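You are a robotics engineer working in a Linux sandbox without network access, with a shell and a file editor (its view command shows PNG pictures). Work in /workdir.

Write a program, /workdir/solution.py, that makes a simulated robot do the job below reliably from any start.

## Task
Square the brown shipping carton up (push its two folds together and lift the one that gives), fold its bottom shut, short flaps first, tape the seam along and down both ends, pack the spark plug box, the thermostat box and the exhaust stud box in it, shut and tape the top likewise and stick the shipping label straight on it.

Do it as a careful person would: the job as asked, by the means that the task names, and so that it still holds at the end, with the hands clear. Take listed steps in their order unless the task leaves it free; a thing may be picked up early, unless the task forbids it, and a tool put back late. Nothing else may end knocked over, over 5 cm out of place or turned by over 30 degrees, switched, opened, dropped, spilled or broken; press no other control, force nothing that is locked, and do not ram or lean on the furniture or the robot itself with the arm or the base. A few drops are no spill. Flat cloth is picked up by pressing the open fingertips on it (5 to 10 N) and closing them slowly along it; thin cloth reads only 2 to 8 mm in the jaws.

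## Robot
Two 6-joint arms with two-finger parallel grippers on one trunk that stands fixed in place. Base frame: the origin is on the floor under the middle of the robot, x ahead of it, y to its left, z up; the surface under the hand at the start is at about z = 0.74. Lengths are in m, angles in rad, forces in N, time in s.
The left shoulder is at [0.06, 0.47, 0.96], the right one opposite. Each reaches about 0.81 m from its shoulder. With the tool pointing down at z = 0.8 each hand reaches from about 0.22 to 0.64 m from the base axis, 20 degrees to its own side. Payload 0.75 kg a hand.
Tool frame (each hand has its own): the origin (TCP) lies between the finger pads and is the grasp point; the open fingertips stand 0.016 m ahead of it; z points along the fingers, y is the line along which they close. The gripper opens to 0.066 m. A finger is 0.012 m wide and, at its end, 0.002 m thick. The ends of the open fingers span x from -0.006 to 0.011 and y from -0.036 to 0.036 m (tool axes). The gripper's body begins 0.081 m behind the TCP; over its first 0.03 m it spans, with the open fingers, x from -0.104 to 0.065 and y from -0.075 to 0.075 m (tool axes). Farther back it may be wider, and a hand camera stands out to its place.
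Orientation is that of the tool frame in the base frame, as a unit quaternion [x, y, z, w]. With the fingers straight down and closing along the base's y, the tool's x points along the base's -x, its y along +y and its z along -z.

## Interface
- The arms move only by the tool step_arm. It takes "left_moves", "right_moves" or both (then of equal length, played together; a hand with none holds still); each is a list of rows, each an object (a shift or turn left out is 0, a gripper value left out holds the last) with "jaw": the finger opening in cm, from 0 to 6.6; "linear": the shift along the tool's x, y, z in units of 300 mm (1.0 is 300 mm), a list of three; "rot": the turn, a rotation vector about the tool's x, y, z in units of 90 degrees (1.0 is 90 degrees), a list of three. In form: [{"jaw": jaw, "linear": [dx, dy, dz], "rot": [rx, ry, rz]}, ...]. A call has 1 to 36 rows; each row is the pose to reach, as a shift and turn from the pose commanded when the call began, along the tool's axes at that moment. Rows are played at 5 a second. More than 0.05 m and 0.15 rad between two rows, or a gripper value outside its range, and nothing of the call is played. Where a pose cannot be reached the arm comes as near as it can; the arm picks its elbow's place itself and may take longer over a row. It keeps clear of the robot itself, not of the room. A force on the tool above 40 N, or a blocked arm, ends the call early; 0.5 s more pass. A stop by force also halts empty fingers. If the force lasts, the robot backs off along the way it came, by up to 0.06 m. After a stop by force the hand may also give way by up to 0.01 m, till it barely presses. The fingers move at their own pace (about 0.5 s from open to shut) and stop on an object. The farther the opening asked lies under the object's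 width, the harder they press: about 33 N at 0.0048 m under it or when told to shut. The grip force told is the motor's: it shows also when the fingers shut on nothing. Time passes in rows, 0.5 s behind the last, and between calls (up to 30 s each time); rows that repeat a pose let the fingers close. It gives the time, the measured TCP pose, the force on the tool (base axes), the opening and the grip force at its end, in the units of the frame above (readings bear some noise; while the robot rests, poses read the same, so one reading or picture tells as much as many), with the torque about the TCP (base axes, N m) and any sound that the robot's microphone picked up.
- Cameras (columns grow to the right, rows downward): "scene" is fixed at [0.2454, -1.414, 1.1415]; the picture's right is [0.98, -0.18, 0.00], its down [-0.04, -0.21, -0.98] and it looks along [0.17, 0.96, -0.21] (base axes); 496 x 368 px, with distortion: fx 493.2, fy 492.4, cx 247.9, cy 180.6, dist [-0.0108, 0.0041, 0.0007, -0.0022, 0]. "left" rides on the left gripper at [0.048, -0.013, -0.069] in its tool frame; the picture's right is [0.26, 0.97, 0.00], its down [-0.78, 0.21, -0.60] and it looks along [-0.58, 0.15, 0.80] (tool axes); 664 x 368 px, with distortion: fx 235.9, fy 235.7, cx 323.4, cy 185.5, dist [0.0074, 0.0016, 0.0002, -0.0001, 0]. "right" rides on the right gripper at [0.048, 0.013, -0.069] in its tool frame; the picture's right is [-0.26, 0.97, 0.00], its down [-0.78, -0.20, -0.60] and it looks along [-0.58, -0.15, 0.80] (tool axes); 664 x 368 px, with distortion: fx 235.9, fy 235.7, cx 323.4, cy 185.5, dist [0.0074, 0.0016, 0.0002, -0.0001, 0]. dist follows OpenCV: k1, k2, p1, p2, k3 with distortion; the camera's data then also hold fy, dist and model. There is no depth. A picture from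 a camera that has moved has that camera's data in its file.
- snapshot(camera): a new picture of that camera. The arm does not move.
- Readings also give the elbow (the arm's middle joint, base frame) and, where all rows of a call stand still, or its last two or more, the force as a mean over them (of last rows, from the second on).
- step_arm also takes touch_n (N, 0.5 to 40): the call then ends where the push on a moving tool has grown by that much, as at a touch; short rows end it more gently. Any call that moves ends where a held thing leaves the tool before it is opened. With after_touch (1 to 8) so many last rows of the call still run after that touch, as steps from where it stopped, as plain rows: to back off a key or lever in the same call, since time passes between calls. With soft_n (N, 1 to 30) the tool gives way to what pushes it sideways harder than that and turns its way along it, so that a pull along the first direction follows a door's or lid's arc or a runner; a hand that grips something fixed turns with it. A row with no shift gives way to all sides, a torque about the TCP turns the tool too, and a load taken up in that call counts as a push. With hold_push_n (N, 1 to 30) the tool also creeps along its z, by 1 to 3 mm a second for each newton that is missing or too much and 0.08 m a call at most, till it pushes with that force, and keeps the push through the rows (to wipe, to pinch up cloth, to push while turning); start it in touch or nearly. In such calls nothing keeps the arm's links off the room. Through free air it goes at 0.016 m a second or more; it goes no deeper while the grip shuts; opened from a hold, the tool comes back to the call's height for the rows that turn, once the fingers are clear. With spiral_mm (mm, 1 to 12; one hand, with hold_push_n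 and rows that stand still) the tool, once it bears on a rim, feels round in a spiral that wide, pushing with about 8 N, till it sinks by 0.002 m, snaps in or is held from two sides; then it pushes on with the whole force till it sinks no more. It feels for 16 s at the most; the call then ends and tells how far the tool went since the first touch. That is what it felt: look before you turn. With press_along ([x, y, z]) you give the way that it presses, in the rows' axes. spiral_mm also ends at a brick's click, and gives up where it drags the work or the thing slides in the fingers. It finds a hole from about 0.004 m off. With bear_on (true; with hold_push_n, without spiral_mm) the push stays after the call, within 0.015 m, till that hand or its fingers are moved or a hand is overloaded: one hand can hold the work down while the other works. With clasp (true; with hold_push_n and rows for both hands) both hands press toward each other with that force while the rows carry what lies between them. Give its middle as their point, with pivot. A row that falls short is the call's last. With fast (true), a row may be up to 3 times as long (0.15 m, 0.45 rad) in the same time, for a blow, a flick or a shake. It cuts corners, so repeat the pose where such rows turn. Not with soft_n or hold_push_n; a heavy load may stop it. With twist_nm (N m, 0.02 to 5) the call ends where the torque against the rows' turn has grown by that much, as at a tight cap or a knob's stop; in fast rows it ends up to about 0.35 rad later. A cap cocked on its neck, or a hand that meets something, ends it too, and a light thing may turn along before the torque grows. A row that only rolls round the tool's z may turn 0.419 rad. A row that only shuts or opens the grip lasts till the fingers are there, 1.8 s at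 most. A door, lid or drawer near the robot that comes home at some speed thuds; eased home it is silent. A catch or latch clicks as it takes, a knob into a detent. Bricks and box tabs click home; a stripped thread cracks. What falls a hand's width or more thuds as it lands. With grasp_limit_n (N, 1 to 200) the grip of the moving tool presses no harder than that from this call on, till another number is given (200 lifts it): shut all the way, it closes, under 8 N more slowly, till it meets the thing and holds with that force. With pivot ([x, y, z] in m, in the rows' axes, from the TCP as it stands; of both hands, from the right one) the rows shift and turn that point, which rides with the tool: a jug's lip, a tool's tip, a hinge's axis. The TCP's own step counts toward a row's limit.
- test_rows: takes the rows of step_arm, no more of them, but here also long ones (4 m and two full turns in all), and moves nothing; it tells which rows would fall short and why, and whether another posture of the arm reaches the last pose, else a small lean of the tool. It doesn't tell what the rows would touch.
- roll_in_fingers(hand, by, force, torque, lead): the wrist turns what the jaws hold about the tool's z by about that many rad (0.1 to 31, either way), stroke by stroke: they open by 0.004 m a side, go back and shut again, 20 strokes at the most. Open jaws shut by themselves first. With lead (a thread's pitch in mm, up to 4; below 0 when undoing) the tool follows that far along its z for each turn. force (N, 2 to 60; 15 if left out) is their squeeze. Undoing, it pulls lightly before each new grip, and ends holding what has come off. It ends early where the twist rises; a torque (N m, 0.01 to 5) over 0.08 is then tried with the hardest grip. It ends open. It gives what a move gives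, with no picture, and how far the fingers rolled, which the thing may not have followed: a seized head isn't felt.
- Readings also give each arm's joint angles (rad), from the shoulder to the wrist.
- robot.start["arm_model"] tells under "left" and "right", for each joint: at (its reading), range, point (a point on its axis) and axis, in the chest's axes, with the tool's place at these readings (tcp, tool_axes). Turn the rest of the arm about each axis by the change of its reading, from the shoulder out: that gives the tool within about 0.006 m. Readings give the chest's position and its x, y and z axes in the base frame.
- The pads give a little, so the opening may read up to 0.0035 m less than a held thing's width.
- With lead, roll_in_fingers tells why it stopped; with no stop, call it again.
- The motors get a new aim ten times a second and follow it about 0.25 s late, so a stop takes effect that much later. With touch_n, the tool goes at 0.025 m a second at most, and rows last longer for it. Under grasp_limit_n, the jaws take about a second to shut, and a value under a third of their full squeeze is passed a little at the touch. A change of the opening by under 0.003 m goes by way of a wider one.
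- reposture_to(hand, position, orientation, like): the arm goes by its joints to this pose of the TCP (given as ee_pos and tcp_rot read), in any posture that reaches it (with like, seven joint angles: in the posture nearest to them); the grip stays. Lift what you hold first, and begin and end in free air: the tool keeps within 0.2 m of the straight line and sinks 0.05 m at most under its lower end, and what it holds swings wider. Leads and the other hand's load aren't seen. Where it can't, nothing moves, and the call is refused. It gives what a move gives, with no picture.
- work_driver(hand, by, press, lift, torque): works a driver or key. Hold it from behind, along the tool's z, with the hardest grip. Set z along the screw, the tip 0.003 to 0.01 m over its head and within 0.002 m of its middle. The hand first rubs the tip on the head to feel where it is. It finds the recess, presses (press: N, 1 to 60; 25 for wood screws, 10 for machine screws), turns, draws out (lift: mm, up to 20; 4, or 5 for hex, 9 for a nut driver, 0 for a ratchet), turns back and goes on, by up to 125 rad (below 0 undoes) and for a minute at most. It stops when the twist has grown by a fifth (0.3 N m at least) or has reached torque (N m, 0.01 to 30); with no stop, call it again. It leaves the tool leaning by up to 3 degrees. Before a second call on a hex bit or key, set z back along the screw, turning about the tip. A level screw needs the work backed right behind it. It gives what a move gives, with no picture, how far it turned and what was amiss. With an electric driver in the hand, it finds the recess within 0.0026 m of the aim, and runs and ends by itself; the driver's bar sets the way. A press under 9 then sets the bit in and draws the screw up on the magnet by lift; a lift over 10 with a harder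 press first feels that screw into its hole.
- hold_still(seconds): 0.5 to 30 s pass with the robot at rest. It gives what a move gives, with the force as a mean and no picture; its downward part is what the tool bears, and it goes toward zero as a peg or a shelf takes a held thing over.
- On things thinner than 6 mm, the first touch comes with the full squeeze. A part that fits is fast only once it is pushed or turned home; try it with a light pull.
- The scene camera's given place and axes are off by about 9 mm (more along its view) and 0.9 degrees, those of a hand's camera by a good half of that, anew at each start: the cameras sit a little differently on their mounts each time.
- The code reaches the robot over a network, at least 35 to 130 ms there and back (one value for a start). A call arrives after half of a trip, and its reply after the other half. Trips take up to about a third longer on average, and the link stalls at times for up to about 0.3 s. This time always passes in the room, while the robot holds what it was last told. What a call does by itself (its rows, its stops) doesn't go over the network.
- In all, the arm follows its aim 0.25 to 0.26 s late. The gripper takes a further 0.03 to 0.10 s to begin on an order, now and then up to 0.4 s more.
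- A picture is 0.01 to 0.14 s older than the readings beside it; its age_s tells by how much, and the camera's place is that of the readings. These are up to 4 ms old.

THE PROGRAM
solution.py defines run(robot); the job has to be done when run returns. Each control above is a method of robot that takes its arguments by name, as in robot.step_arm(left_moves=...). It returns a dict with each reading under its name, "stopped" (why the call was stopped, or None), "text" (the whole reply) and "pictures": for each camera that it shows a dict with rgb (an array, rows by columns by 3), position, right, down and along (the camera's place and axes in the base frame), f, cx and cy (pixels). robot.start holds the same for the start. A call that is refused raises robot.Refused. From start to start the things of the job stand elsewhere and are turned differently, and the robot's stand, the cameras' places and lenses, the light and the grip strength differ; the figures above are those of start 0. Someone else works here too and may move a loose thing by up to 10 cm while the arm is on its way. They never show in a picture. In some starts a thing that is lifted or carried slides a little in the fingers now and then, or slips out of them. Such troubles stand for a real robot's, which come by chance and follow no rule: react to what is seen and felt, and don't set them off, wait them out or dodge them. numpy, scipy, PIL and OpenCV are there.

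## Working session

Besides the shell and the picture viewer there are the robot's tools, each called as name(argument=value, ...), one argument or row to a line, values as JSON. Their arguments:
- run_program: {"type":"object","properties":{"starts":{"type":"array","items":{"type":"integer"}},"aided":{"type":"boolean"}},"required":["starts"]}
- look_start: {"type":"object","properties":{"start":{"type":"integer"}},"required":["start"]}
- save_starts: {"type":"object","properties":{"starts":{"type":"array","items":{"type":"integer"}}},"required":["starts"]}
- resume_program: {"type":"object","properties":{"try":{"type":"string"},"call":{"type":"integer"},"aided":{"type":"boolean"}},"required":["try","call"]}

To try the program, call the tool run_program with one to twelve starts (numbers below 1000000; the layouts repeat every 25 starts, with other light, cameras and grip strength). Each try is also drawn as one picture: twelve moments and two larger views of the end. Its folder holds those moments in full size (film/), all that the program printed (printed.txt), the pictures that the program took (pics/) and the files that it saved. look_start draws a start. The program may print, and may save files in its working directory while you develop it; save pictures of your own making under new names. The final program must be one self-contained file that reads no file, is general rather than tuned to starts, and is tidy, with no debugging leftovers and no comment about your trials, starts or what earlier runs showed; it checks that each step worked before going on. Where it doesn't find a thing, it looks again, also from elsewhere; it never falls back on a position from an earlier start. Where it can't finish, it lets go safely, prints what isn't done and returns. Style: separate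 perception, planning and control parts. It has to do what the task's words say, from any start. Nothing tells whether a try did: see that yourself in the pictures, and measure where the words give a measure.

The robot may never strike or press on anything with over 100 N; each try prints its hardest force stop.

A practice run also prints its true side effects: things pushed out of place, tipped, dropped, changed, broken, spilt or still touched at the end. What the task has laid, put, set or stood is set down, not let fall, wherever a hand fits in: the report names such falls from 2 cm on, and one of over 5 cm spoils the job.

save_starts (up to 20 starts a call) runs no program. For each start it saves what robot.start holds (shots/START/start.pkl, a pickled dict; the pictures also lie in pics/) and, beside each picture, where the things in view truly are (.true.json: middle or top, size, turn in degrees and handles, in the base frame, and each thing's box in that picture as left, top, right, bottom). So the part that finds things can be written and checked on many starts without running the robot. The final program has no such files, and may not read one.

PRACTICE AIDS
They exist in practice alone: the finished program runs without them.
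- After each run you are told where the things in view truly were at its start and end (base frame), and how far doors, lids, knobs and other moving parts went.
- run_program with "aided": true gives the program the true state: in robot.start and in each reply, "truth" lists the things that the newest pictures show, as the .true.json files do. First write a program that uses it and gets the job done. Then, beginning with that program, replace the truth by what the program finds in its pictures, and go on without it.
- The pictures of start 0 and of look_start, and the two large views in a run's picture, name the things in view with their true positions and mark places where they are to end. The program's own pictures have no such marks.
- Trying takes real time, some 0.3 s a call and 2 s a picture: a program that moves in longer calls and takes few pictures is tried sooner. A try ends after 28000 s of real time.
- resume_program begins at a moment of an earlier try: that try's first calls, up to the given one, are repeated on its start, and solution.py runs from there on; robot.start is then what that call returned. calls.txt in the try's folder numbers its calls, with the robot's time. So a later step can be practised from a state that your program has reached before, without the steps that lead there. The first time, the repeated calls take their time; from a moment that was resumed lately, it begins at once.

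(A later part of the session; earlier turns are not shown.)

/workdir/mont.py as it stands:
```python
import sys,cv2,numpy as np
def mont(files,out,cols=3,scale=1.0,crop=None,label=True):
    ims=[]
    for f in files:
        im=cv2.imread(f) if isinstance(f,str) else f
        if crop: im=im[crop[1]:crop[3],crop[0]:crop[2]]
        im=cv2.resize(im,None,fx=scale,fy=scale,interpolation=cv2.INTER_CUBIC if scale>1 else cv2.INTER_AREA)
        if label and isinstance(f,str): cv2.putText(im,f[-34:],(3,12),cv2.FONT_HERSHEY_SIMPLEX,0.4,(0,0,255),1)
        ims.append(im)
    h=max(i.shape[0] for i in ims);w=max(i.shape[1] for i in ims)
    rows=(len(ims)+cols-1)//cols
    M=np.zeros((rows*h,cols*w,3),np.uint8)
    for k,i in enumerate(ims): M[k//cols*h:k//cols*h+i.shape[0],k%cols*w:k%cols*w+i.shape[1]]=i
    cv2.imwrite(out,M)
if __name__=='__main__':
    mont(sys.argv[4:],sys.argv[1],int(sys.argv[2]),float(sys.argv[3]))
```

```bash
cd /workdir && cat src/e_things.py src/h_plan.py src/i_route.py src/j_grasp.py src/p_job.py
```

```text
# =============================================================================
# Perception: the goods
# =============================================================================

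GOODS = {"spark plug box": ("yellow", vec(0.048, 0.092, 0.04)), "thermostat box": ("green", vec(0.056, 0.07, 0.04)),
         "exhaust stud box": ("blue", vec(0.045, 0.075, 0.03))}
COMPASS = np.array([direction(a)[:2] for a in np.arange(0, 360, 10) * DEG])


def standing(place, size):
    return Block(on_table(*place, size[2] / 2), size)


class Silhouette:
    """How far a convex patch extends in each direction of a picture, where nothing cuts it off."""

    def __init__(self, view, mask, hidden):
        self.view, self.camera = view, view.pose
        pixels = cv2.convexHull(cv2.findNonZero(mask.astype(np.uint8)))[:, 0].astype(float)
        ends = pixels[(pixels @ COMPASS.T).argmax(0)]
        self.extent = (ends * COMPASS).sum(1)
        self.whole = view.shows(ends, 2) & (sample(hidden, ends) == 0)
        self.middle = ends.mean(0)

    def misfit(self, points):
        beyond = (self.view.project(points, self.camera) @ COMPASS.T).max(0) - self.extent
        return np.where(self.whole, beyond, np.minimum(beyond, 0))


def patch(view, mask, height, span, least):
    """The largest piece of a mask that lies on the table, with the pieces within span of it; None if small."""
    count, labels, stats, middles = cv2.connectedComponentsWithStats(opened(mask, 3).astype(np.uint8))
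    if count < 2:
        return None
    places = view.on_plane(middles[1:], (TABLE + height) * EZ)
    depth = view.pose.local(places)[:, 2]
    area = stats[1:, cv2.CC_STAT_AREA] * (depth / view.focal[0]) ** 2
    area *= (depth > 0) & (depth < 0.7) & (places[:, 0] > 0.12) & (places[:, 0] < 0.9)
    near = (np.linalg.norm(places - places[area.argmax()], axis=1) < span) & (area > 0.08 * area.max())
    return np.isin(labels, 1 + np.flatnonzero(near)) if area[near].sum() > least else None


def fit_silhouettes(silhouettes, points_at, starts):
    """The x, y and yaw at which a convex thing fills its silhouettes best, and the mean misfit in pixels."""
    def misfit(place):
        return np.concatenate([s.misfit(points_at(place)) for s in silhouettes])
    fits = [least_squares(misfit, start, loss="soft_l1", x_scale=(0.01, 0.01, 0.2), max_nfev=15) for start in starts]
    best = min(fits, key=lambda fit: fit.cost)
    return best.x, np.abs(best.fun).sum() / max(1, sum(s.whole.sum() for s in silhouettes))


def find_goods(name, views):
    """One of the small boxes as a Block, on whichever face it lies, or None."""
    colour, size = GOODS[name]
    silhouettes = []
    for view in views:
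        mask = patch(view, view.mask(colour), size[2] * 0.7, size[1], 0.0008)
        if mask is not None:
            others = np.any([view.mask(c) for c in COLOURS if c != colour], 0)
            silhouettes.append(Silhouette(view, mask, grown(view.robot_mask() | opened(others, 5), 7)))
    silhouettes = [s for s in silhouettes if s.whole.mean() > 0.6]
    if not silhouettes:
        return None
    x, y, _ = np.median([s.view.on_plane([s.middle], (TABLE + 0.02) * EZ)[0] for s in silhouettes], 0)
    found = []
    for handicap, lying in ((0, size), (0.25, size[[2, 1, 0]]), (0.25, size[[2, 0, 1]])):
        place, misfit = fit_silhouettes(silhouettes, lambda place: standing(place, lying).corners,
                                        [(x, y, yaw) for yaw in np.arange(4) * 45 * DEG])
        found.append((misfit + handicap, standing(place, lying)))
    misfit, block = min(found, key=lambda f: f[0])
    block.misfit = misfit, len(silhouettes)
    return block if misfit < 2.5 else None


# =============================================================================
# Planning
# =============================================================================

def pointing(azimuth, dip, roll=0.0):
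    """Tool axes with z along azimuth and dip; at roll 0 the camera is on the lower or near side."""
    return rot_z(azimuth) @ rot_y(np.pi / 2 + dip) @ rot_z(roll)


def tips_at(point, R):
    """The tool pose that has the middle between the fingertips at a point."""
    return Pose(point - R @ FINGERTIP, R)


def rest_pose(chain):
    return Pose(chain.shoulder + vec(0.27, -0.04 * chain.side, 0.1), pointing(-0.2 * chain.side, 85 * DEG))


def viewpoint(chain, target, distance, R):
    """The tool pose with these axes from which the camera sees the target just past the fingertips."""
    sight = R @ unit((-0.3, 0.1 * chain.side, 0.95))
    return Pose(target - distance * sight - R @ CAMERA_MOUNT[chain.name].p, R)


def calibration_poses(chain, target, count):
    """Reachable views of the target whose joint angles differ as much as they can, in a short order."""
    toward = heading(target - chain.shoulder)
    options = []
    for turn in (-0.6, -0.3, 0, 0.3, 0.6):
        for dip in vec(55, 70, 85, 100, 115) * DEG:
            for roll in (-2.4, -1.6, -0.8, 0, 0.8, 1.6, 2.4):
                for distance in (0.27, 0.37):
                    pose = viewpoint(chain, target, distance, pointing(toward + turn, dip, roll))
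                    q = chain.solve(pose)
                    steep = (pose @ chain.mount()).p[2] - target[2] > 0.7 * distance
                    if (q is not None and steep and 0.4 < q[4] < 1.9 and abs(q[3]) < 1.2 and q[2] > 0.6
                            and pose.p[2] > TABLE + 0.17 and 0.25 < pose.p[0] < 0.5):
                        options.append((q * vec(2, 2, 2, 1.5, 1.5, 0.6), pose))
    chosen = options[:1]
    while options and len(chosen) < count:
        chosen.append(max(options, key=lambda o: min(np.linalg.norm(o[0] - c[0]) for c in chosen)))
    return [pose for _, pose in sorted(chosen, key=lambda o: o[0][5])]


# =============================================================================
# Planning: ways through free air
# =============================================================================

CLEARANCE = 0.03
# The table, the robot's stand, the back of the table (where the leaflet leans) and the arms' feet.
FIXTURES = [Block(on_table(0.5, 0, 0, -0.1), (2, 3, 0.2)), Block(Pose((-0.03, 0, 0.73)), (0.4, 2, 0.2)),
            Block(Pose((0.77, 0, 0.84), rot_y(30 * DEG)), (0.1, 2, 0.32)),
            *(Block(Pose((0.06, y, 0.9)), (0.15, 0.15, 0.16)) for y in (-0.47, 0.47))]
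UNSEEN = Block(on_table(0.5, 0, 0, 0.05), (2, 3, 0.1))
JOINT_LEVER = vec(0.45, 0.45, 0.35, 0.15, 0.2, 0.1)


@lru_cache
def hand_spheres(jaw):
    """Spheres that cover the hand, in the tool frame."""
    finger = [(x, jaw / 2 + out, z, radius) for x, out, z, radius in (
        (0.003, 0, 0.012, 0.004), (0.003, 0.001, 0.001, 0.008), (0.002, 0.003, -0.014, 0.012),
        (-0.007, 0.011, -0.035, 0.011), (0.011, 0.011, -0.035, 0.011),
        (-0.015, 0.017, -0.06, 0.013), (0.015, 0.017, -0.06, 0.013))]
    rail = [(x, y, z, 0.012) for x, z in ((-0.018, -0.089), (0.018, -0.089), (-0.018, -0.103), (0.018, -0.103))
            for y in (0.011, 0.039, 0.067)]
    cameras = [(0.05, 0.012, -0.077, 0.016), (-0.09, 0.015, -0.115, 0.018)]
    half = np.array(finger + rail + cameras)
    return Spheres(half, half * vec(1, -1, 1, 1), [(-0.055, 0, -0.14, 0.02), (-0.085, 0, -0.133, 0.028)],
                   [(0, 0, z, 0.036) for z in (-0.135, -0.168, -0.2)])


def arm_spheres(arm, joints, jaw=None):
    """Spheres that cover the hand, what it holds, and the arm's two long links."""
    elbow, wrist, tool = arm.chain.links(joints)
    links = np.vstack([np.linspace(wrist, elbow, 9)[1:], np.linspace(elbow, arm.chain.shoulder, 9)[1:4]])
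    hand = Spheres(hand_spheres(jaw or arm.jaw).rows, arm.load.rows)
    return Spheres(hand.at(tool).rows, np.insert(links, 3, 0.03, axis=1))


class Route:
    """A way through sets of joint angles; calling it gives the angles at a share of the way."""

    def __init__(self, *stops):
        self.stops = np.array(stops)
        self.marks = np.cumsum([0, *np.linalg.norm(np.diff(self.stops, axis=0) * JOINT_LEVER, axis=1) + 1e-9])

    def __call__(self, share):
        return np.array([np.interp(share * self.marks[-1], self.marks, column) for column in self.stops.T])

    def shares(self):
        return np.linspace(0, 1, 3 + int(self.marks[-1] / 0.02))[1:-1]


def detours(chain, start, goal):
    """Joint angles by way of which the arm may get round things."""
    stops = []
    rest = chain.solve(rest_pose(chain))
    for q in (start, goal, (start + goal) / 2):
        tool = chain.tool(q)
        stops += [chain.solve(tool + lift * EZ - back * tool.R[:, 2], np.sign(q[4])) for lift, back in
                  ((0.05, 0), (0.12, 0), (0.22, 0), (0, 0.05), (0, 0.12), (0.08, 0.08), (0.18, 0.12))]
        stops += [q - vec(0, 0.35, 0, 0, 0, 0), q - vec(0, 0.7, -0.3, 0, 0, 0), np.concatenate([rest[:3], q[3:]])]
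    stops = np.array([q for q in stops if q is not None])
    scatter = np.random.default_rng(0).normal(size=(2,) + stops.shape) * 0.35 - vec(0, 0.15, 0, 0, 0, 0)
    stops = np.clip(np.vstack([stops, *(stops + scatter)]), chain.low, chain.high)
    outward = [chain.mirror @ (chain.links(q)[1] - chain.shoulder) @ direction(q[0]) for q in stops]
    return stops[(np.abs(stops[:, 4]) > 0.15) & (stops[:, 2] > 0.7) & (np.array(outward) > 0.1)]


def find_route(arm, goal, obstacles):
    """The shortest Route to the goal that keeps clear of the obstacles, or None."""
    ends = [(spheres, spheres.gaps(obstacles)) for spheres in (arm_spheres(arm, q) for q in (arm.joints, goal))]

    def clear(q):
        spheres = arm_spheres(arm, q)
        needed = [gaps - 0.004 + 0.12 * np.linalg.norm(spheres.centres - end.centres, axis=1).max() for end, gaps in ends]
        return (spheres.gaps(obstacles) > np.minimum(np.min(needed, 0), CLEARANCE)).all()

    def passable(*stops):
        leg = Route(*stops)
        return all(clear(leg(share)) for share in leg.shares())

    if passable(arm.joints, goal):
        return Route(arm.joints, goal)
    stops = np.array([arm.joints, goal] + [q for q in detours(arm.chain, arm.joints, goal) if clear(q)])
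    cost = np.linalg.norm((stops[:, None] - stops) * JOINT_LEVER, axis=2) + 0.08
    proven = set()
    for _ in range(1500):
        onward, legs = dijkstra(cost, indices=1, return_predecessors=True)[1], [(0, 0)]
        if onward[0] < 0:
            break
        while legs[-1][1] != 1:
            legs.append((legs[-1][1], onward[legs[-1][1]]))
        for a, b in legs[1:]:
            if (a, b) not in proven and not passable(stops[a], stops[b]):
                cost[a, b] = cost[b, a] = np.inf
                break
            proven.add((a, b))
        else:
            return Route(*[stops[b] for _, b in legs])
    return None


def plan_routes(arms, goals, obstacles):
    """Routes to the goals, {arm: joint angles}, as a list of stages in each of which the arms move together."""
    for order in (arms, arms[::-1]):
        routes, place = {}, {arm: arm.joints for arm in arms}
        for arm, other in (order, order[::-1]):
            if arm in goals:
                routes[arm] = find_route(arm, goals[arm], obstacles + [arm_spheres(other, place[other])])
                place[arm] = goals[arm]
        if all(routes.values()):
            if len(routes) == 2:
                pairs = ([arm_spheres(arm, routes[arm](share)) for arm in arms] for share in np.linspace(0.1, 0.9, 25))
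                if all(one.gaps([other])[0] > CLEARANCE for one, other in pairs):
                    return [routes]
            return [{arm: route} for arm, route in routes.items()]
    raise Failure("no free way for the arms")


# =============================================================================
# Planning: taking and setting down the goods
# =============================================================================

GRIP_DEPTH, HOVER = 0.02, 0.055
# Where the goods go, in the order of packing: along and across the carton, and their turn.
PACKING = {"spark plug box": (0, -0.038, 90 * DEG), "exhaust stud box": (-0.041, 0.031, 0),
           "thermostat box": (0.021, 0.032, 0)}


def room(arm, poses, obstacles, jaw=JAW_OPEN, least_ease=-5 * DEG):
    """The arm's smallest gap to the obstacles at these tool poses; -1 if it cannot take them with ease."""
    ease, bend = arm.chain.best_bend(poses, arm.bend)
    if ease < least_ease:
        return -1.0
    return min(arm_spheres(arm, arm.reach(pose, bend), jaw).gaps(obstacles).min() for pose in poses)


class Grasp:
    """A way to take a box across its x axis. The tool may tilt and shift along the box, and may meet it
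    askew or leaning, in which case the closing jaws turn the box their way."""

    def __init__(self, arm, box, half_turn, tilt, shift, askew, lean):
        self.arm, self.box, self.tilt = arm, box, tilt
        point = vec(0, shift * box.size[1], max(0, box.size[2] / 2 - GRIP_DEPTH))
        R = pointing(np.pi / 2 + half_turn, np.pi / 2 - tilt)
        self.hold = tips_at(point, R)
        self.pose = box.pose @ tips_at(point - 0.009 * np.tan(lean) * EX, rot_z(askew) @ rot_y(lean) @ R)


def grasps(arms, box, obstacles, plain=False):
    """The grasps that the arms have room for, plainest first."""
    tilts = vec(0, 10, -10, 20, -20, 27, -27, 34, -34, 42, -42) * DEG
    ways = (product(tilts[:5], [0], [0], [0]) if plain else
            product(tilts, (0, 0.25, -0.25), vec(0, 12, -12, 25, -25) * DEG, vec(0, 10, -10, 20, -20) * DEG))
    for tilt, shift, askew, lean in sorted(ways, key=lambda way: np.abs(way) @ (1, 2, 2, 3)):
        width = box.size[0] / np.cos(askew) / np.cos(lean) + 0.012 * abs(askew) + 0.018 * abs(lean)
        for arm, half_turn in product(arms, (0, np.pi)) if width < JAW_OPEN - 0.0059 else ():
            grasp = Grasp(arm, box, half_turn, tilt, shift, askew, lean)
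            if room(arm, [grasp.pose + HOVER * EZ, grasp.pose], obstacles) > 0.007:
                yield grasp


def plan_packing(arms, box, name, carton, obstacles):
    """The grasp and the tool's pose in the carton that leave the hand most room, or None."""
    along, across, turn = PACKING[name]
    options, panels = [], carton.panels()
    for grasp in grasps(arms, box, obstacles, plain=True):
        for half_turn in (0, np.pi):
            foot = carton.pose @ Pose((along, across, -SHORT_CREASE), rot_z(turn + half_turn))
            for lean in np.arange(-20, 21, 5) * DEG:
                low_edge = Pose(EX * np.sign(lean) * box.size[0] / 2)
                pose = foot @ low_edge @ Pose(R=rot_y(lean)) @ Pose(EZ * box.size[2] / 2 - low_edge.p) @ grasp.hold
                gap = room(grasp.arm, [pose + 0.1 * EZ, pose + 0.05 * EZ, pose], panels, box.size[0] + 0.008)
                if gap > 0.004:
                    options.append((min(gap, 0.015) - 0.03 * abs(lean) - 0.005 * abs(grasp.tilt), grasp, pose))
    return max(options, key=lambda option: option[0])[1:] if options else None


# =============================================================================
# The job
# =============================================================================

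class Job:
    def __init__(self, robot):
        self.control = Controller(robot)
        self.left, self.right = self.arms = self.control.arms
        self.calibration = Calibration([arm.chain for arm in self.arms])
        self.survey = []

    def go(self, goals, speed=FAST, jaws=None, within=None):
        for arm, jaw in (jaws or {}).items():
            arm.jaw = jaw
        for stage in plan_routes(self.arms, {arm: arm.reach(pose, 1) for arm, pose in goals.items()}, FIXTURES + [UNSEEN]):
            self.control.travel(stage, speed, within=within)

    def calibrate(self):
        control, calibration = self.control, self.calibration
        for y in (0.45, 0.2):
            self.go({arm: Pose((0.34, (y - 0.07 * arm.chain.side) * arm.chain.side, 1.07), pointing(0, 104 * DEG))
                     for arm in self.arms})
            self.survey += [control.look(arm) for arm in self.arms]
        place = find_flat_carton(self.survey[1::2])
        if place is None:
            raise Failure("the flat carton is nowhere to be seen")
        calibration.places.append(place)
        for arm, other in (self.arms, self.arms[::-1]):
            views = []
            for pose in calibration_poses(arm.chain, calibration.carton.p + 0.03 * arm.chain.side * EY, 6):
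                self.go({arm: pose, other: rest_pose(other.chain)})
                views.append(control.look(arm))
                calibration.add(views[-1])
            calibration.fingers.append(match_fingers(views))
            self.survey += views
        fits = calibration.solve()
        note("calibration", fits, calibration.places, *[np.r_[a.chain.errors[:6] / DEG, a.chain.errors[6:] * 1e3].round(1) for a in self.arms])
        self.go({self.left: Pose((0.36, 0.22, 1.0), pointing(-20 * DEG, 100 * DEG)), self.right: Pose((0.38, -0.52, 1.0), pointing(0, 108 * DEG))})
        self.survey += [control.look(arm) for arm in self.arms]
```

```bash
cd /workdir && cat src/m_ctrl.py dev/harness.py dev/truth.py dev/lib.py
```

```text
# =============================================================================
# Control
# =============================================================================

ROW_TIME, ROWS_A_CALL = 0.2, 36
FAST, BRISK, SLOW, CREEP = 0.2, 0.12, 0.06, 0.025
TURN_RADIUS, LEAST_BEND = 0.3, 0.07


class Blocked(Failure):
    """A move was stopped or fell short."""


class Arm:
    """One arm's aim and the command that leads its soft, sticking joints there."""

    def __init__(self, name, start):
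        self.name = name
        self.chain = Chain(name, start)
        self.read(start)
        self.jaw = JAW_OPEN
        self.load = Spheres()
        self.lead = np.array([[-2.5, -50, -7, -3, -3.5, -2], [2.5, 11, 7, 3, 3.5, 2]]) * 1e-3
        self.aim_where_it_is()

    def read(self, reply):
        self.reading = six(reply[self.name + "_joint angles"])
        self.read_pose = Pose(reply[self.name + "_ee_pos"], Rotation.from_quat(reply[self.name + "_tcp_rot"]).as_matrix())
        self.force = np.array(reply[self.name + "_wrist_force"])
        self.opening = reply[self.name + "_gripper_width"]

    def aim_where_it_is(self):
        self.sent = self.queued = self.read_pose
        self.goal = self.reading.copy()
        self.sense = np.zeros(6)

    @property
    def pose(self):
        return self.chain.tool(self.reading + self.chain.errors[:6])

    @property
    def joints(self):
        return self.goal + self.chain.errors[:6]

    @property
    def aim(self):
        return self.chain.tool(self.joints)

    def _lead_scale(self):
        """Lifting the shoulder takes the more lead the farther out the wrist is."""
        scale = np.ones((2, 6))
        scale[0, 1] = np.hypot(*(self.chain.links(self.goal)[1] - self.chain.shoulder)[:2])
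        return scale

    def command(self, joints):
        """Take these joint angles as the aim; gives the pose to command for them."""
        goal = joints - self.chain.errors[:6]
        self.sense = np.clip(self.sense + (goal - self.goal) / 0.0012, -1, 1)
        self.goal = goal
        back, forth = self.lead * self._lead_scale()
        return self.chain.tool(goal + back + (forth - back) * (self.sense + 1) / 2)

    def learn(self, gain):
        """After a move in free air, adapt the leads to how far the joints have stayed behind."""
        behind, scale = np.clip(self.goal - self.reading, -0.03, 0.03), self._lead_scale()
        for j in np.flatnonzero(np.abs(self.sense) > 0.9):
            way = int(self.sense[j] > 0)
            self.lead[way, j] += gain * behind[j] / scale[way, j]
            if j > 2:
                self.lead[1 - way, j] += 0.7 * gain * behind[j]

    @property
    def bend(self):
        return np.sign(self.joints[4])

    def track(self, path):
        """A path as a function from its share to joint angles. It is a Route, a Pose to reach in a straight line,
        a list of such Poses, or a function from the share to a Pose."""
        if isinstance(path, Route):
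            return path
        if isinstance(path, (Pose, list)):
            path = polyline([self.aim] + (path if isinstance(path, list) else [path]))
        bend = self.bend
        return lambda share: self.reach(path(share), bend)

    def reach(self, pose, bend):
        joints = self.chain.solve(pose, bend)
        if joints is None:
            raise Failure(f"the {self.name} arm cannot reach {np.round(pose.p, 3)}")
        return joints

    def ready_for(self, poses):
        """Joint angles for the first pose, in a posture from which the further ones can follow."""
        ease, bend = self.chain.best_bend(poses, self.bend)
        if ease == -np.inf:
            raise Failure(f"the {self.name} arm cannot work at {np.round(poses[0].p, 3)}")
        return self.reach(poses[0], bend)


class Controller:
    """Plays paths of true tool poses on the robot and takes its pictures."""

    def __init__(self, robot):
        self.robot = robot
        self.left, self.right = self.arms = [Arm(name, robot.start) for name in ("left", "right")]
        self.rows = []

    def _read(self, reply):
        for arm in self.arms:
            arm.read(reply)

    def look(self, arm):
        self.play()
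        return View(self.robot.snapshot(camera=arm.name)["pictures"][arm.name], arm.chain, arm.reading)

    def queue(self, paths, speed=BRISK, jaws=None):
        """Add rows for paths that run together, {arm: path}, easing in and out."""
        tracks = {arm: arm.track(path) for arm, path in paths.items()}
        shares = np.linspace(0, 1, 49)
        steps = np.full(48, 1e-9)
        for arm, track in tracks.items():
            joints = np.array([track(share) for share in shares])
            if np.abs(np.diff(np.vstack([arm.joints, joints]), axis=0)).max() > 0.7:
                raise Failure(f"the {arm.name} wrist would have to flip")
            poses = [arm.chain.tool(q) for q in joints]
            steps = np.max([steps, [stride(a, b) for a, b in zip(poses, poses[1:])],
                            0.15 * np.abs(np.diff(joints, axis=0)).max(1)], 0)
        marks = np.concatenate([[0], np.cumsum(steps)])
        count = int(np.ceil(marks[-1] / (speed * ROW_TIME))) + (2 if marks[-1] > 0.012 else 0)
        pace = np.minimum(1, np.minimum(np.arange(1, count + 1) / 2, np.arange(count, 0, -1) ** 1.5 / 6))
        for arm, jaw in (jaws or {}).items():
            arm.jaw = jaw
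        for share in np.interp(np.cumsum(pace) / pace.sum() * marks[-1], marks, shares):
            self._add_row({arm: self._command(arm, track(share)) for arm, track in tracks.items()})

    def _command(self, arm, joints):
        """Rows cannot take the wrist through its straight position, so it hops over that."""
        bend = joints[4] - arm.chain.errors[4]
        joints[4] += np.copysign(max(abs(bend), LEAST_BEND), bend) - bend
        if bend * arm.goal[4] < 0:
            self._reposture(arm, joints)
        return arm.command(joints)

    def _reposture(self, arm, joints):
        self.play()
        pose = arm.sent = arm.queued = arm.command(joints)
        self._read(self.robot.reposture_to(hand=arm.name, position=pose.p.tolist(), like=np.insert(arm.goal, 2, 0).tolist(),
                                           orientation=Rotation.from_matrix(pose.R).as_quat().tolist()))

    def _add_row(self, commands):
        gaps = [arm.queued.gap(pose) for arm, pose in commands.items()]
        parts = 1 + int(max([max(shift / 0.049, turn / 0.148) for shift, turn in gaps], default=0))
        for k in range(parts, 0, -1):
            for arm, pose in commands.items():
                arm.queued = arm.queued.toward(pose, 1 / k)
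            self.rows.append([(arm.queued, arm.jaw) for arm in self.arms])

    def play(self, **options):
        """Play the queued rows."""
        rows, self.rows = self.rows, []
        while rows:
            call, rows = rows[:ROWS_A_CALL], rows[ROWS_A_CALL:]
            moves = {}
            for arm, column in zip(self.arms, zip(*call)):
                steps = [(arm.sent.inverse() @ pose, jaw) for pose, jaw in column]
                moves[arm.name + "_moves"] = [{"jaw": round(100 * jaw, 3), "linear": (step.p / 0.3).tolist(),
                                               "rot": (rot_vector(step.R) / (90 * DEG)).tolist()} for step, jaw in steps]
            reply = self.robot.step_arm(**moves, **options)
            self._read(reply)
            for arm, (pose, _) in zip(self.arms, call[-1]):
                arm.sent = pose
            trouble = reply["stopped"] or next((reply[key] for key in reply if "out of reach" in key), None)
            if trouble:
                for arm in self.arms:
                    arm.aim_where_it_is()
                raise Blocked(trouble)

    def move(self, paths, speed=BRISK, jaws=None, **options):
        self.queue(paths, speed, jaws)
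        self.play(**options)

    def travel(self, paths, speed=FAST, jaws=None, within=None):
        """A move through free air; with a tolerance, it is corrected until the tools are within it."""
        self.move(paths, speed, jaws)
        for _ in range(3):
            for arm in paths:
                arm.learn(0.8 if within else 0.4)
            paths = [arm for arm in paths if within and arm.pose.gap(arm.aim)[0] > within]
            if not paths:
                break
            for arm in paths:
                behind = arm.goal - arm.reading
                arm.sense = np.where(np.abs(behind) > 0.002, np.sign(behind), arm.sense)
            self._add_row({arm: arm.command(arm.joints) for arm in paths})
            self.play()

    def grip(self, jaws, **options):
        for arm, jaw in jaws.items():
            arm.jaw = jaw
        self._add_row({})
        self._add_row({})
        self.play(**options)


# ---- development harness ----
import pickle, os, builtins, traceback, sys, time, types
np.set_printoptions(precision=4, suppress=True, linewidth=220)
_out = open('out.txt', 'a')
class Spy:
    def __init__(s, robot):
        s._r = robot; s.start = robot.start; s.Refused = robot.Refused; s.n = 0; s.log = []; s.last = robot.start; s.T = {}; s.t = robot.start.get('time_s', 0)
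        s.upd(robot.start)
    def upd(s, r):
        for x in r.get('truth', []): s.T[x['name'].replace('brown shipping ', '').replace('carton ', '')] = dict(x, n=s.n)
    def __getattr__(s, name):
        def call(**k):
            r = getattr(s._r, name)(**k); s.n += 1; s.upd(r)
            if 'time_s' in r: s.last = r; s.t = r['time_s']
            for key, v in r.items():
                if (key not in s.start or key == 'heard') and key not in ('taken', 'stops so far', 'truth') and 'allow a turn' not in key and 'mean' not in key: note('!!', key, v)
            e = dict(n=s.n, kind=name, r=r, state={k: v for k, v in s.last.items() if k not in ('truth', 'pictures', 'text')}, args=k)
            if JOB: e['aim'] = {a.name: a.joints for a in JOB.arms}; e['errors'] = {a.name: a.chain.errors.copy() for a in JOB.arms}; e['white'] = {a.name: a.chain.white for a in JOB.arms}
            s.log.append(e)
            return r
        return call
JOB = SPY = None
import re
def note(*a): builtins.print('[%d %.0fs]' % (SPY.n, SPY.t), re.sub(r'(?<=\S) +', ' ', re.sub(r'array|np.float64|\.(?=[ \],])|(?<=\[) +', '', ' '.join(map(str, a)))), file=_out, flush=True)
def scene(): JOB.control.play(); SPY.snapshot(camera='scene')
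def st(tag, *arms):
    for a in arms or JOB.arms:
        note(tag, a.name[0], 'tip', a.pose(FINGERTIP).round(3), 'err', ((a.pose.p - a.aim.p) * 1e3).round(1), 'F', a.force, 'w', a.opening)
def angles(tag=''):
    T = {k: v for k, v in SPY.T.items() if v['n'] == SPY.n}
    c = T.get('carton', {})
    note(tag, c.get('centre'), c.get('yaw'), c.get('tilt'), ' '.join('%s=%.0f' % (''.join(w[0] for w in k.split()), v['now']) for k, v in sorted(T.items(), key=lambda i: i[0].split()[1:]) if 'now' in v))
class _P(pickle.Pickler):
    def persistent_id(s, o):
        if o is SPY: return 'spy'
        if isinstance(o, (type, types.FunctionType)) and globals().get(o.__name__) is o and o.__module__ == Pose.__module__: return 'g:' + o.__name__
class _U(pickle.Unpickler):
    def persistent_load(s, i): return SPY if i == 'spy' else globals()[i[2:]]
def checkpoint(name):
    JOB.control.play()
    if SPY.log and SPY.log[-1]['kind'] == 'snapshot': SPY.hold_still(seconds=0.5)
    with open('ck_%s.pkl' % name, 'wb') as f: _P(f).dump((JOB, SPY.n, SPY.T))
    note('CHECKPOINT', name); builtins.print('ck', name, SPY.n)
def run(robot):
    global JOB, SPY
    SPY = Spy(robot); stages = list(STAGES)
    if robot.start.get('time_s', 1) > 0:
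        JOB, SPY.n, SPY.T = _U(open('/workdir/runs/%s/ck_%s.pkl' % RESUME, 'rb')).load()
        if RESUME[1] in stages: stages = stages[stages.index(RESUME[1]) + 1:]
    else: JOB = Job(SPY)
    try:
        for name in stages:
            t = time.process_time()
            (getattr(JOB, name) if hasattr(JOB, name) else lambda: globals()[name](JOB))()
            note('cpu', round(time.process_time() - t, 1)); checkpoint(name)
    except Exception:
        note('Traceback',' < '.join('%s:%d'%(f.name,f.lineno) for f in traceback.extract_tb(sys.exc_info()[2])[:1:-1]),'\n',repr(sys.exc_info()[1])); builtins.print(repr(sys.exc_info()[1])[:90])
        for c in ('scene', 'left', 'right'): SPY.snapshot(camera=c)
    finally:
        pickle.dump(SPY.log, open('log.pkl', 'wb'))
WN=['front','right','back','left']
def true_carton(T=None):
    T=T or SPY.T
    n=max(v.get('n',0) for k,v in T.items() if 'now' in v)
    w=max((T[k] for k in('right wall','left wall','back wall') if k in T),key=lambda v:v.get('n',0))
    sk=(180-w['now'] if 'back' in w['name'] else w['now'])*DEG
    fl=[[T.get(f'{s} {e} flap',{'now':0})['now']*DEG for s in WN] for e in('bottom','top')]
    K=Carton(Pose(),sk,fl);names=['carton','right wall','back wall','left wall']+[f'{s} {e} flap' for e in('bottom','top') for s in WN]
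    A,B=[],[]
    for i,(nm,b) in enumerate(zip(names,K.panels())):
        if nm in T and T[nm].get('n',0)==n:
            A.append(b.pose.p);B.append(T[nm]['centre'])
            if i>3:A.append(K.flap(i%4,i//4-1).p);B.append(T[nm]['pivot'])
            elif i:A.append(K.wall(i)((-(WIDTH if i%2 else LENGTH)/2,0,0)));B.append(T[nm]['pivot'])
    A,B=np.array(A),np.array(B);U,_,V=np.linalg.svd((B-B.mean(0)).T@(A-A.mean(0)));R=U@np.diag([1,1,np.linalg.det(U@V)])@V
    K.pose=Pose(B.mean(0)-R@A.mean(0),R);K.err=np.abs(K.pose(A)-B).max();return K
def upright(K):
    if K.pose.R[2,2]<-.7:K=Carton(K.pose@Pose(R=rot_x(np.pi)),np.pi-K.skew,K.flaps[::-1][:,[2,1,0,3]])
    return K
def true_box(name,T=None):
    t=(T or SPY.T)[name];return Block(Pose(t['centre'],rot_z(t['yaw']*DEG)),t['size'])
import pickle,glob,sys,os,time
sys.path.insert(0,'/workdir')
from mont import mont
exec(compile(''.join(open(f).read() for f in sorted(glob.glob('/workdir/src/*.py'))),'/workdir/solution.py','exec'))
np.set_printoptions(precision=4,suppress=True,linewidth=220)
def note(*a):print(*a)
START=pickle.load(open('/workdir/shots/0/start.pkl','rb'))
CH={h:Chain(h,START) for h in('left','right')};LC,RC=CH['left'],CH['right']
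def rundir(d):return sorted(glob.glob(f'/workdir/runs/{d}*'))[0] if not os.path.isdir(f'/workdir/runs/{d}') else f'/workdir/runs/{d}'
def load(d):return pickle.load(open(rundir(d)+'/log.pkl','rb'))
def truth(r):return {x['name'].replace('brown shipping ','').replace('carton ',''):x for x in r.get('truth',[])}
class Fixed:
    white=None;name='scene'
    def __init__(s,p):
        U,_,V=np.linalg.svd(np.c_[p['right'],p['down'],p['along']]);s.P=Pose(p['position'],U@V);s.white=vec(0.03,-.15)
    def camera(s,r,e=None):return s.P
def views(d,scene=False):
    L=load(d);ch={h:Chain(h,START) for h in CH};o=[];T={}
    for h in ch:ch[h].errors=L[-1]['errors'][h];ch[h].white=L[-1]['white'][h]
    for e in L:
        T={**T,**{k:dict(x,n=e['n']) for k,x in truth(e['r']).items()}}
        for h,p in e['r']['pictures'].items():
            if h=='scene' and not scene:continue
            v=View(p,Fixed(p),None) if h=='scene' else View(p,ch[h],six(e['state'][h+'_joint angles']))
            v.n=e['n'];v.T=T;v.state=e['state'];v.raw=p['rgb'];v.chains=ch;o.append(v)
    return o
def img(v,s=1,g=.8):return cv2.resize((255*(v.raw[...,::-1]/255.)**g).astype(np.uint8),None,fx=s,fy=s,interpolation=cv2.INTER_CUBIC)
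def draw(im,v,P,col=(0,0,255),closed=True,pose=None):
    s=im.shape[1]/v.size[0];cv2.polylines(im,[np.round(np.clip((v.project(P,pose)+.5)*s-.5,-1e4,1e4)*16).astype(np.int32)],closed,col,1,cv2.LINE_AA,4)
def drawblock(im,v,b,col=(0,0,255)):
    c=b.corners
    for f in([0,1,3,2],[4,5,7,6],[0,1,5,4],[2,3,7,6]):draw(im,v,c[f],col)
exec(open('/workdir/dev/truth.py').read())
def feas(ch,poses):
    o=[]
    for b in(1,-1):
        Q=[ch.solve(p,b) for p in poses]
        if any(q is None for q in Q):o.append('%d: fail %s'%(b,''.join('x' if q is None else '.' for q in Q)));continue
        Q=np.array(Q);sp=[np.linalg.norm(ch.links(q)[1]-ch.shoulder) for q in Q]
        o.append('%d: span %.2f-%.2f '%(b,min(sp),max(sp))+' '.join('%d..%d'%(a,c) for a,c in zip(Q.min(0)[3:]/DEG,Q.max(0)[3:]/DEG))+' jump %d'%(np.abs(np.diff(Q,axis=0)).max()/DEG if len(Q)>1 else 0))
    return ' | '.join(o)
def steps(d):
    T={}
    for e in load(d):
        T={**T,**{k:dict(x,n=e['n']) for k,x in truth(e['r']).items()}};e['T']=T
        e['tool']={h:CH[h].tool(six(e['state'][h+'_joint angles'])+e['errors'][h][:6]) for h in CH}
        yield e
```

```bash
cd /workdir && cat dev/old3.py
```

```text
GRIP=tips_at(vec(-.172,.035,-.023),pointing(0,57*DEG))
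GUN=Spheres([(0,0,z,.015) for z in(-.015,.015)],[(-.03,.012,z,.022) for z in(-.01,.01)],[(-.098+.027*np.cos(a),.06+.027*np.sin(a),0,.034) for a in np.arange(6)*np.pi/3],[(x,.035,0,.021) for x in np.arange(-.28,-.15,.028)])
def TK():return upright(true_carton())
def krep(t):
    K=TK();note(t,K.pose.p.round(3),'rv',(rot_vector(K.pose.R)/DEG).round(),'skew %.0f'%(K.skew/DEG),(K.flaps[0]/DEG).round().astype(int).tolist(),*[x for a in JOB.arms for x in(a.name[0],((a.pose.p-a.aim.p)*1e3).round(),a.force.round())])
def live():return SPY.t>400
def K_(J):
    if live():J.K=TK()
    return J.K
def obstacles(J):
    o=FIXTURES+J.K.panels()+list(J.goods.values())+[Block(on_table(.583,.198,-88*DEG,.037),(.12,.118,.075)),Block(on_table(.745,-.161,-90*DEG,.13),(.42,.19,.265))]
    return o+([GUN.at(J.G)] if not len(J.right.load.rows) else [])
def go(goals,speed=FAST,jaws=None,within=None):
    J=JOB;c=J.control
    for a,j in (jaws or {}).items():a.jaw=j
    for stage in plan_routes(J.arms,{a:g if isinstance(g,np.ndarray) else a.ready_for(g if isinstance(g,list) else [g]) for a,g in goals.items()},obstacles(J)):
        c.travel(stage,speed,within=within)
BIAS={}
def push(paths,n=1,speed=SLOW):
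    c=JOB.control;B={a:BIAS.get(a,np.zeros(3)) for a in paths}
    c.move({a:(lambda s,a=a:paths[a](s)+B[a]*(1 if n else 1-s)) for a in paths},speed)
    for a in paths:BIAS[a]=B[a]*(n>0)
    for k in range(n):
        for a in paths:BIAS[a]=np.clip(BIAS[a]+paths[a](1).p-a.pose.p,-.025,.025)
        c.move({a:paths[a](1)+BIAS[a] for a in paths},CREEP)
    if n:note('   left over',*[((a.pose.p-paths[a](1).p)*1e3).round() for a in paths])
def gunback(J):
    c=J.control;L,R=J.arms;L.load=Spheres();R.load=GUN.at(GRIP.inverse());K_(J)
    if not hasattr(J,'goods'):J.goods={n:true_box(n) for n in GOODS}
    P=J.G@GRIP
    go({L:rest_pose(L.chain),R:R.reach(P+.07*EZ,-1)},BRISK);c.move({R:P+.045*EZ},CREEP);st('over',R)
    try:c.move({R:P+.001*EZ},.012,touch_n=15)
    except Blocked:pass
    st('down',R);c.grip({R:.04});c.move({R:R.aim-.05*P.R[:,2]},SLOW);R.load=Spheres()
    go({R:rest_pose(R.chain)});c.look(R);note(SPY.T['red tape gun'])
def others(J,name):return [o for o in obstacles(J) if o is not J.goods.get(name)]
def pick(J,name,g):
    c=J.control;a=g.arm;P=g.pose
    go({a:[P+HOVER*EZ,P]},jaws={a:.066},within=.002);c.look(a);c.travel({a:P},SLOW,within=.0015);c.grip({a:0});note(name,'w',a.opening,g.tilt/DEG,rot_vector(g.box.pose.R.T@g.pose.R@g.hold.R.T)/DEG)
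    c.move({a:P+HOVER*EZ});del J.goods[name];a.load=Spheres([(0,y,0,.03) for y in(-.02,.02)]).at(g.hold.inverse())
def park(J):
    c=J.control;L,R=J.arms
    for name,spot in(('spark plug box',(.43,.27)),('exhaust stud box',(.40,.38))):
        b=J.goods[name];o=others(J,name);g=next(grasps([L],b,o))
        d=max((standing((*spot,y*DEG),b.size) for y in(0,180,20,200,340,160,60,240,90,270)),key=lambda d:min(.012,room(L,[d.pose@g.hold],o)))
        pick(J,name,g);P=d.pose@g.hold+.002*EZ
        go({L:[P+HOVER*EZ,P]},within=.002);c.look(L);c.move({L:P},SLOW);c.grip({L:.066});L.load=Spheres();c.move({L:P+.06*EZ});c.look(L)
        J.goods[name]=true_box(name) if live() else d;note(SPY.T[name])
def clasp(K,k,rho,tau,gap,v=0):
    W=K.wall(k);R=W.R@axes(EY,x=-EZ)@rot_z(rho*DEG)@rot_y(tau*DEG)
    return tips_at(W((0,-BOARD-gap-.004*abs(np.sin(tau*DEG)),v)),R)
def flip(J):
    c=J.control;L,R=J.arms;scene();K0=K_(J);WK={L:3,R:1};rho={L:-20,R:20}
    P=[K0.pose,on_table(.37,-.06,-90*DEG,.20)];P+=[P[1]@Pose(R=rot_x(-a*DEG)) for a in(60,120,180)]
    P+=[on_table(.36,.01,-90*DEG,h)@Pose(R=rot_x(np.pi)) for h in(.09,.052)];T=[30,25,8,-8,-25,-35,-35]
    def at(a,u,gap=-.007):
        k=min(int(u),len(P)-2);return clasp(Carton(P[k].toward(P[k+1],u-k),K0.skew),WK[a],rho[a],np.interp(u,range(len(P)),T),gap,-.015)
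    go({a:[at(a,0,.04)]+[at(a,u) for u in range(len(P))] for a in J.arms},jaws={L:.06,R:.06})
    c.travel({a:at(a,0,.008) for a in J.arms},SLOW,within=.002)
    for g in(.002,-.001,-.004,-.007):c.move({a:at(a,0,g) for a in J.arms},CREEP);krep(g)
    scene()
    for u,w,sp in((0,1,SLOW),(1,2.5,BRISK),(2.5,4,BRISK),(4,5,BRISK),(5,6,CREEP)):
        c.move({a:(lambda s,a=a:at(a,u+s*(w-u))) for a in J.arms},sp);scene();krep(w)
    c.move({a:at(a,6,.03)+.01*EZ for a in J.arms},SLOW);J.K=Carton(on_table(.36,.01,-90*DEG,.054));scene();krep('free')
def splay(J):
    c=J.control;L,R=J.arms;K=K_(J);WK={L:2,R:0}
    def at(a,ang,gap=0):
        return tips_at(K.flap(WK[a],0,ang*DEG)((0,.002+gap,.06)),pointing(K.pose.yaw+(np.pi if a is R else 0),55*DEG))
    go({a:[at(a,0,.02)+.04*EZ,at(a,-100)] for a in J.arms},jaws={L:.002,R:.002})
    c.travel({a:at(a,0,.02) for a in J.arms},SLOW,within=.002)
    A=[0,-50,-100,-20]
    for p,q in zip(A,A[1:]):
        push({a:(lambda s,a=a:at(a,p+s*(q-p))) for a in J.arms},q==-100);scene();krep(q)
    c.move({a:a.aim+.05*EZ for a in J.arms});J.K.flaps[0,[0,2]]=-45*DEG
def pack(J):
    c=J.control;L,R=J.arms
    go({R:viewpoint(R.chain,J.K.pose.p,.33,pointing(80*DEG,60*DEG))},jaws={R:.066})
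    for name in PACKING:
      for attempt in range(4):
        c.look(R);K=K_(J);b=J.goods[name];g,P=plan_packing([L],b,name,K,others(J,name))
        try:
            pick(J,name,g)
            go({L:[P+.16*EZ,P]},within=.002);c.look(L);c.travel({L:P+.06*EZ},BRISK,within=.002);c.move({L:P+.002*EZ},SLOW);scene();krep('down')
        except Blocked:
            L.load=Spheres();J.goods[name]=b;go({L:[g.pose+.2*EZ]},jaws={L:.066});c.look(L);J.goods[name]=true_box(name);note(SPY.T[name]);continue
        c.grip({L:b.size[0]+.008});L.load=Spheres();c.move({L:[P-.025*P.R[:,2],P+.16*EZ]});c.look(L);krep('out');note(K_(J).pose.local(SPY.T[name]['centre']),SPY.T[name]['yaw']);break
    c.look(R)
def shorts(J):
    c=J.control;L,R=J.arms;K0=K_(J);WK={L:3,R:1}
    def hand(a,ang,gap=0):
        K=K0;W=K.wall(WK[a])
        r=np.interp(ang,[0,45,90,150],[.055,.055,.04,.034]);dip=np.interp(ang,[0,90,130],[45,70,85])
        return tips_at(K.flap(WK[a],0,ang*DEG)((0,-BOARD-.002-gap,r)),pointing(heading(W.R[:,1]),dip*DEG,-a.chain.side*90*DEG))
    go({a:[hand(a,0,.035),hand(a,90),hand(a,158)] for a in J.arms},jaws={L:.002,R:.002})
    c.travel({a:hand(a,0,gap=.01) for a in J.arms},SLOW,within=.002)
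    A=[0,90,158,70]
    for p,q in zip(A,A[1:]):
        push({a:(lambda s,a=a:hand(a,p+s*(q-p))) for a in J.arms},2 if q>p else 0);krep(q)
    c.move({a:a.aim-.06*a.aim.R[:,2] for a in J.arms});scene();krep('end');J.K.flaps[0,[1,3]]=88*DEG
def carry(J,P1):
    c=J.control;L,R=J.arms;scene();K0=K_(J);WK={L:3,R:1};rho={L:-10,R:20};P1=Pose((*P1.p[:2],K0.pose.p[2]+.003),P1.R)
    def at(a,s,gap=-.003):return clasp(Carton(K0.pose.toward(P1,s),K0.skew),WK[a],rho[a],35,gap,-.005)
    go({a:[at(a,0,.04),at(a,0),at(a,1),at(a,1,.03)] for a in J.arms},jaws={L:.06,R:.06})
    c.travel({a:at(a,0,.01) for a in J.arms},SLOW,within=.002);c.move({a:at(a,0) for a in J.arms},CREEP);krep('clasped')
    c.move({a:(lambda s,a=a:at(a,s)) for a in J.arms},SLOW);scene();krep('moved')
    c.move({a:at(a,1,.03) for a in J.arms},SLOW);J.K.pose=P1;krep('free')
def turnA(J):carry(J,on_table(.36,.01,-75*DEG))
def toB(J):carry(J,on_table(.36,-.17,-59*DEG))
def longs(J):
    c=J.control;L,R=J.arms;scene();K=K_(J);WK={L:2,R:0};az=K.pose.yaw
    def hand(a,ang,gap=0):
        RR=pointing(az-np.interp(ang,[0,70],[22,10])*DEG,40*DEG,-90*DEG) if a is L else pointing(az+90*DEG,60*DEG)
        return tips_at(K.flap(WK[a],0,ang*DEG)((0,-BOARD-.005-gap,np.interp(ang,[-60,-45,0],[.09,.075,.058]))),RR)
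    a0=-60 if K.flaps[0,0]<-.3 else -10
    go({a:[hand(a,a0)+.05*EZ,hand(a,a0),hand(a,0),hand(a,100)] for a in J.arms},jaws={L:.002,R:.066})
    c.travel({a:hand(a,a0) for a in J.arms},SLOW,within=.002);scene()
    A=[a0,-35,0,45,100,40]
    for p,q in zip(A,A[1:]):
        c.move({a:(lambda s,a=a:hand(a,p+s*(q-p))) for a in J.arms},SLOW);krep(q)
        if q in(-35,100):scene()
    c.move({a:a.aim+.04*EZ for a in J.arms});J.K.flaps[0,[0,2]]=40*DEG;scene();krep('left')
def true_gun():
    R=JOB.right;g=SPY.T['red tape gun'];P=R.pose@JOB.grip.inverse()
    c,h=np.array(g['centre']),np.array(g['handles'][0]);a=P.R@unit((.0934,.017,0));b=unit(c-h)
    RR=rot(np.cross(a,b))@P.R;return Pose((c+h)/2-RR@vec(-.1425-.0467,.053-.0085,0),RR)
def gunat(x,z,lean):return JOB.S@Pose((x,0,z),axes(-EY,-EZ)@rot_z(lean*DEG))@JOB.grip
def trep(t):
    J=JOB;L,R=J.arms;K=TK();G=true_gun();S=Pose(K.pose.p+(LONG_CREASE+BOARD)*EZ,K.pose.R);u=G.R[:,0]@S.R
    note(t,'K',(J.S.local(S.p)*1e3).round(),'true',(S.local(G.p)*1e3).round(),'lean',(np.arcsin(u[:2])/DEG).round(),'Fr',(R.force@S.R).round())
def gunpick(J):
    c=J.control;L,R=J.arms;scene();K=K_(J);J.S=Pose(K.pose.p+(LONG_CREASE+BOARD)*EZ,rot_z(K.pose.yaw));J.grip=GRIP
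    go({R:Pose((.42,-.49,1.0),pointing(0,100*DEG)),L:rest_pose(L.chain)},jaws={R:.04,L:.066});c.look(R);g=SPY.T['red tape gun']
    G=J.G=on_table(*g['centre'][:2],g['yaw']*DEG,.029)@Pose((.1425,-.053,0));P=G@GRIP
    go({R:R.reach(P-.06*P.R[:,2],-1)});c.look(R);c.travel({R:P},SLOW,within=.001);c.grip({R:0});c.look(R)
    c.move({R:R.aim+.06*EZ},SLOW);R.load=GUN.at(GRIP.inverse());c.look(R)
    go({R:R.reach(gunat(.16,-.05,16),-1)},BRISK,within=.002);scene();c.look(R);trep('near')
    if live():J.grip=true_gun().inverse()@R.pose
def tapeA(J):
    c=J.control;L,R=J.arms;S=J.S
    def left(x,z):return S@Pose(vec(x,0,z)-pointing(0,42*DEG)@vec(.011,0,.016),pointing(0,42*DEG))
    go({L:[left(-.06,.075),left(-.06,0)]},within=.002);c.look(L)
    c.move({L:left(-.06,0)},SLOW);c.grip({L:.04});BIAS.clear();push({L:lambda s:left(-.06,-.003)},3);trep('held')
    c.travel({R:gunat(.133,-.066,16)},SLOW,within=.002);trep('ready')
    for p in((.100,-.056,13),(.100,-.003,13),(.105,.012,15),(.100,.018,15),(.090,.014,15),(.085,-.005,15),(.01,-.006,15)):
        c.move({R:gunat(*p)},CREEP);trep(p)
    scene();c.look(L)
    def left(z):return S@tips_at(vec(-.07,.062,z),pointing(-45*DEG,30*DEG,180*DEG))
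    c.move({L:L.aim+.02*EZ-.03*L.aim.R[:,2]},SLOW);J.K.flaps[0]=90*DEG;go({L:[left(.02),left(0)]},jaws={L:.002},within=.002);BIAS.clear();push({L:lambda s:left(.02-.02*s)},3);trep('side');scene()
    for p in((-.04,-.006,28),(-.09,-.006,50)):c.move({R:gunat(*p)},SLOW);trep(p)
    scene()
def tapeB(J):
    c=J.control;L,R=J.arms
    for p in((-.115,-.006,57),(-.126,0,60),(-.116,-.006,63),(-.106,-.012,65),(-.106,-.024,66),(-.106,-.036,66),(-.106,-.048,66)):
        c.move({R:gunat(*p)},CREEP);trep(p)
        if p[1]<-.03:scene()
def tapeC(J):
    c=J.control;L,R=J.arms
    for p in((-.106,-.05,58),(-.106,-.052,50),(-.106,-.055,42),(-.16,-.06,42)):
        c.move({R:gunat(*p)},CREEP);trep(p)
def ends(J):
    c=J.control;L,R=J.arms;S=J.S
    c.move({R:gunat(-.16,.04,28)});c.move({L:L.aim+.02*EZ});gunback(J)
    go({L:viewpoint(L.chain,S((-.11,0,-.04)),.2,pointing(S.yaw,60*DEG)),R:viewpoint(R.chain,S((.11,0,-.04)),.2,pointing(S.yaw+np.pi-.4,65*DEG))});c.look(L);c.look(R)
def label1(J):
    c=J.control;L,R=J.arms;t=SPY.T['shipping label'];note(t);F=J.F=Pose(t['centre'],rot_z((t['yaw']+90)*DEG))
    def at(x,z=0,dip=14):return F@Pose(vec(x,0,z)-pointing(0,dip*DEG,90*DEG)@FINGERTIP,pointing(0,dip*DEG,90*DEG))
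    go({L:[at(-.08,.008),at(-.035)],R:viewpoint(R.chain,F((-.04,0,0)),.33,pointing(55*DEG,45*DEG))},jaws={L:.03},within=.002);c.look(L);c.look(R)
    c.travel({L:at(-.035)},SLOW,within=.001);c.look(L);c.look(R)
    c.grip({L:0});note(L.opening);c.look(L);c.look(R);note(SPY.T['shipping label'])
    for p in((-.045,.003),(-.075,.01),(-.12,.02),(-.15,.05)):
        c.move({L:at(*p)},CREEP)
    scene()
def label2(J):
    c=J.control;L,R=J.arms;scene();K=K_(J);S=Pose(K.pose.p+(LONG_CREASE+BOARD)*EZ,rot_z(K.pose.yaw))@Pose((0,.039,0))
    def at(x,z,dip=21):return S@tips_at(vec(x,0,z),pointing(0,dip*DEG,90*DEG))
    def rt(x,z):return S@tips_at(vec(x,0,z+.003),pointing(np.pi,60*DEG))
    def rep(t):
        scene();l=SPY.T['shipping label'];note(t,(S.local(l['centre'])*1e3).round(),l['yaw']+90-S.yaw/DEG,l['tilt'],l['foot_top_z'],(S.local(R.pose(FINGERTIP))*1e3).round(),R.force,TK().pose.p-K.pose.p)
    go({L:[at(-.022,.06),at(-.035,.005)],R:[rt(.1,.08),rt(-.04,0)]},BRISK,jaws={R:.045},within=.001);c.look(R);c.look(L);rep('hover')
    c.move({L:at(-.022,.045)},CREEP);rep('touch')
    c.move({L:[at(-.031,.025),at(-.035,.008)]},CREEP);rep('low');c.look(R)
    c.travel({R:rt(.035,.015)},within=.002);c.move({R:rt(.035,-.002)},CREEP);rep('pressed')
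    c.move({R:rt(.01,-.002)},CREEP);rep('wiped')
    c.move({L:at(-.035,.012)},CREEP,jaws={L:.008});rep('open');c.move({L:at(-.07,.016)},CREEP);rep('out');c.move({L:at(-.15,.04)});rep('away')
    c.move({R:rt(-.044,-.002)},CREEP);rep('wiped');c.move({R:[rt(-.044,.02),rt(.1,.08)]});c.look(R);rep('done')
```

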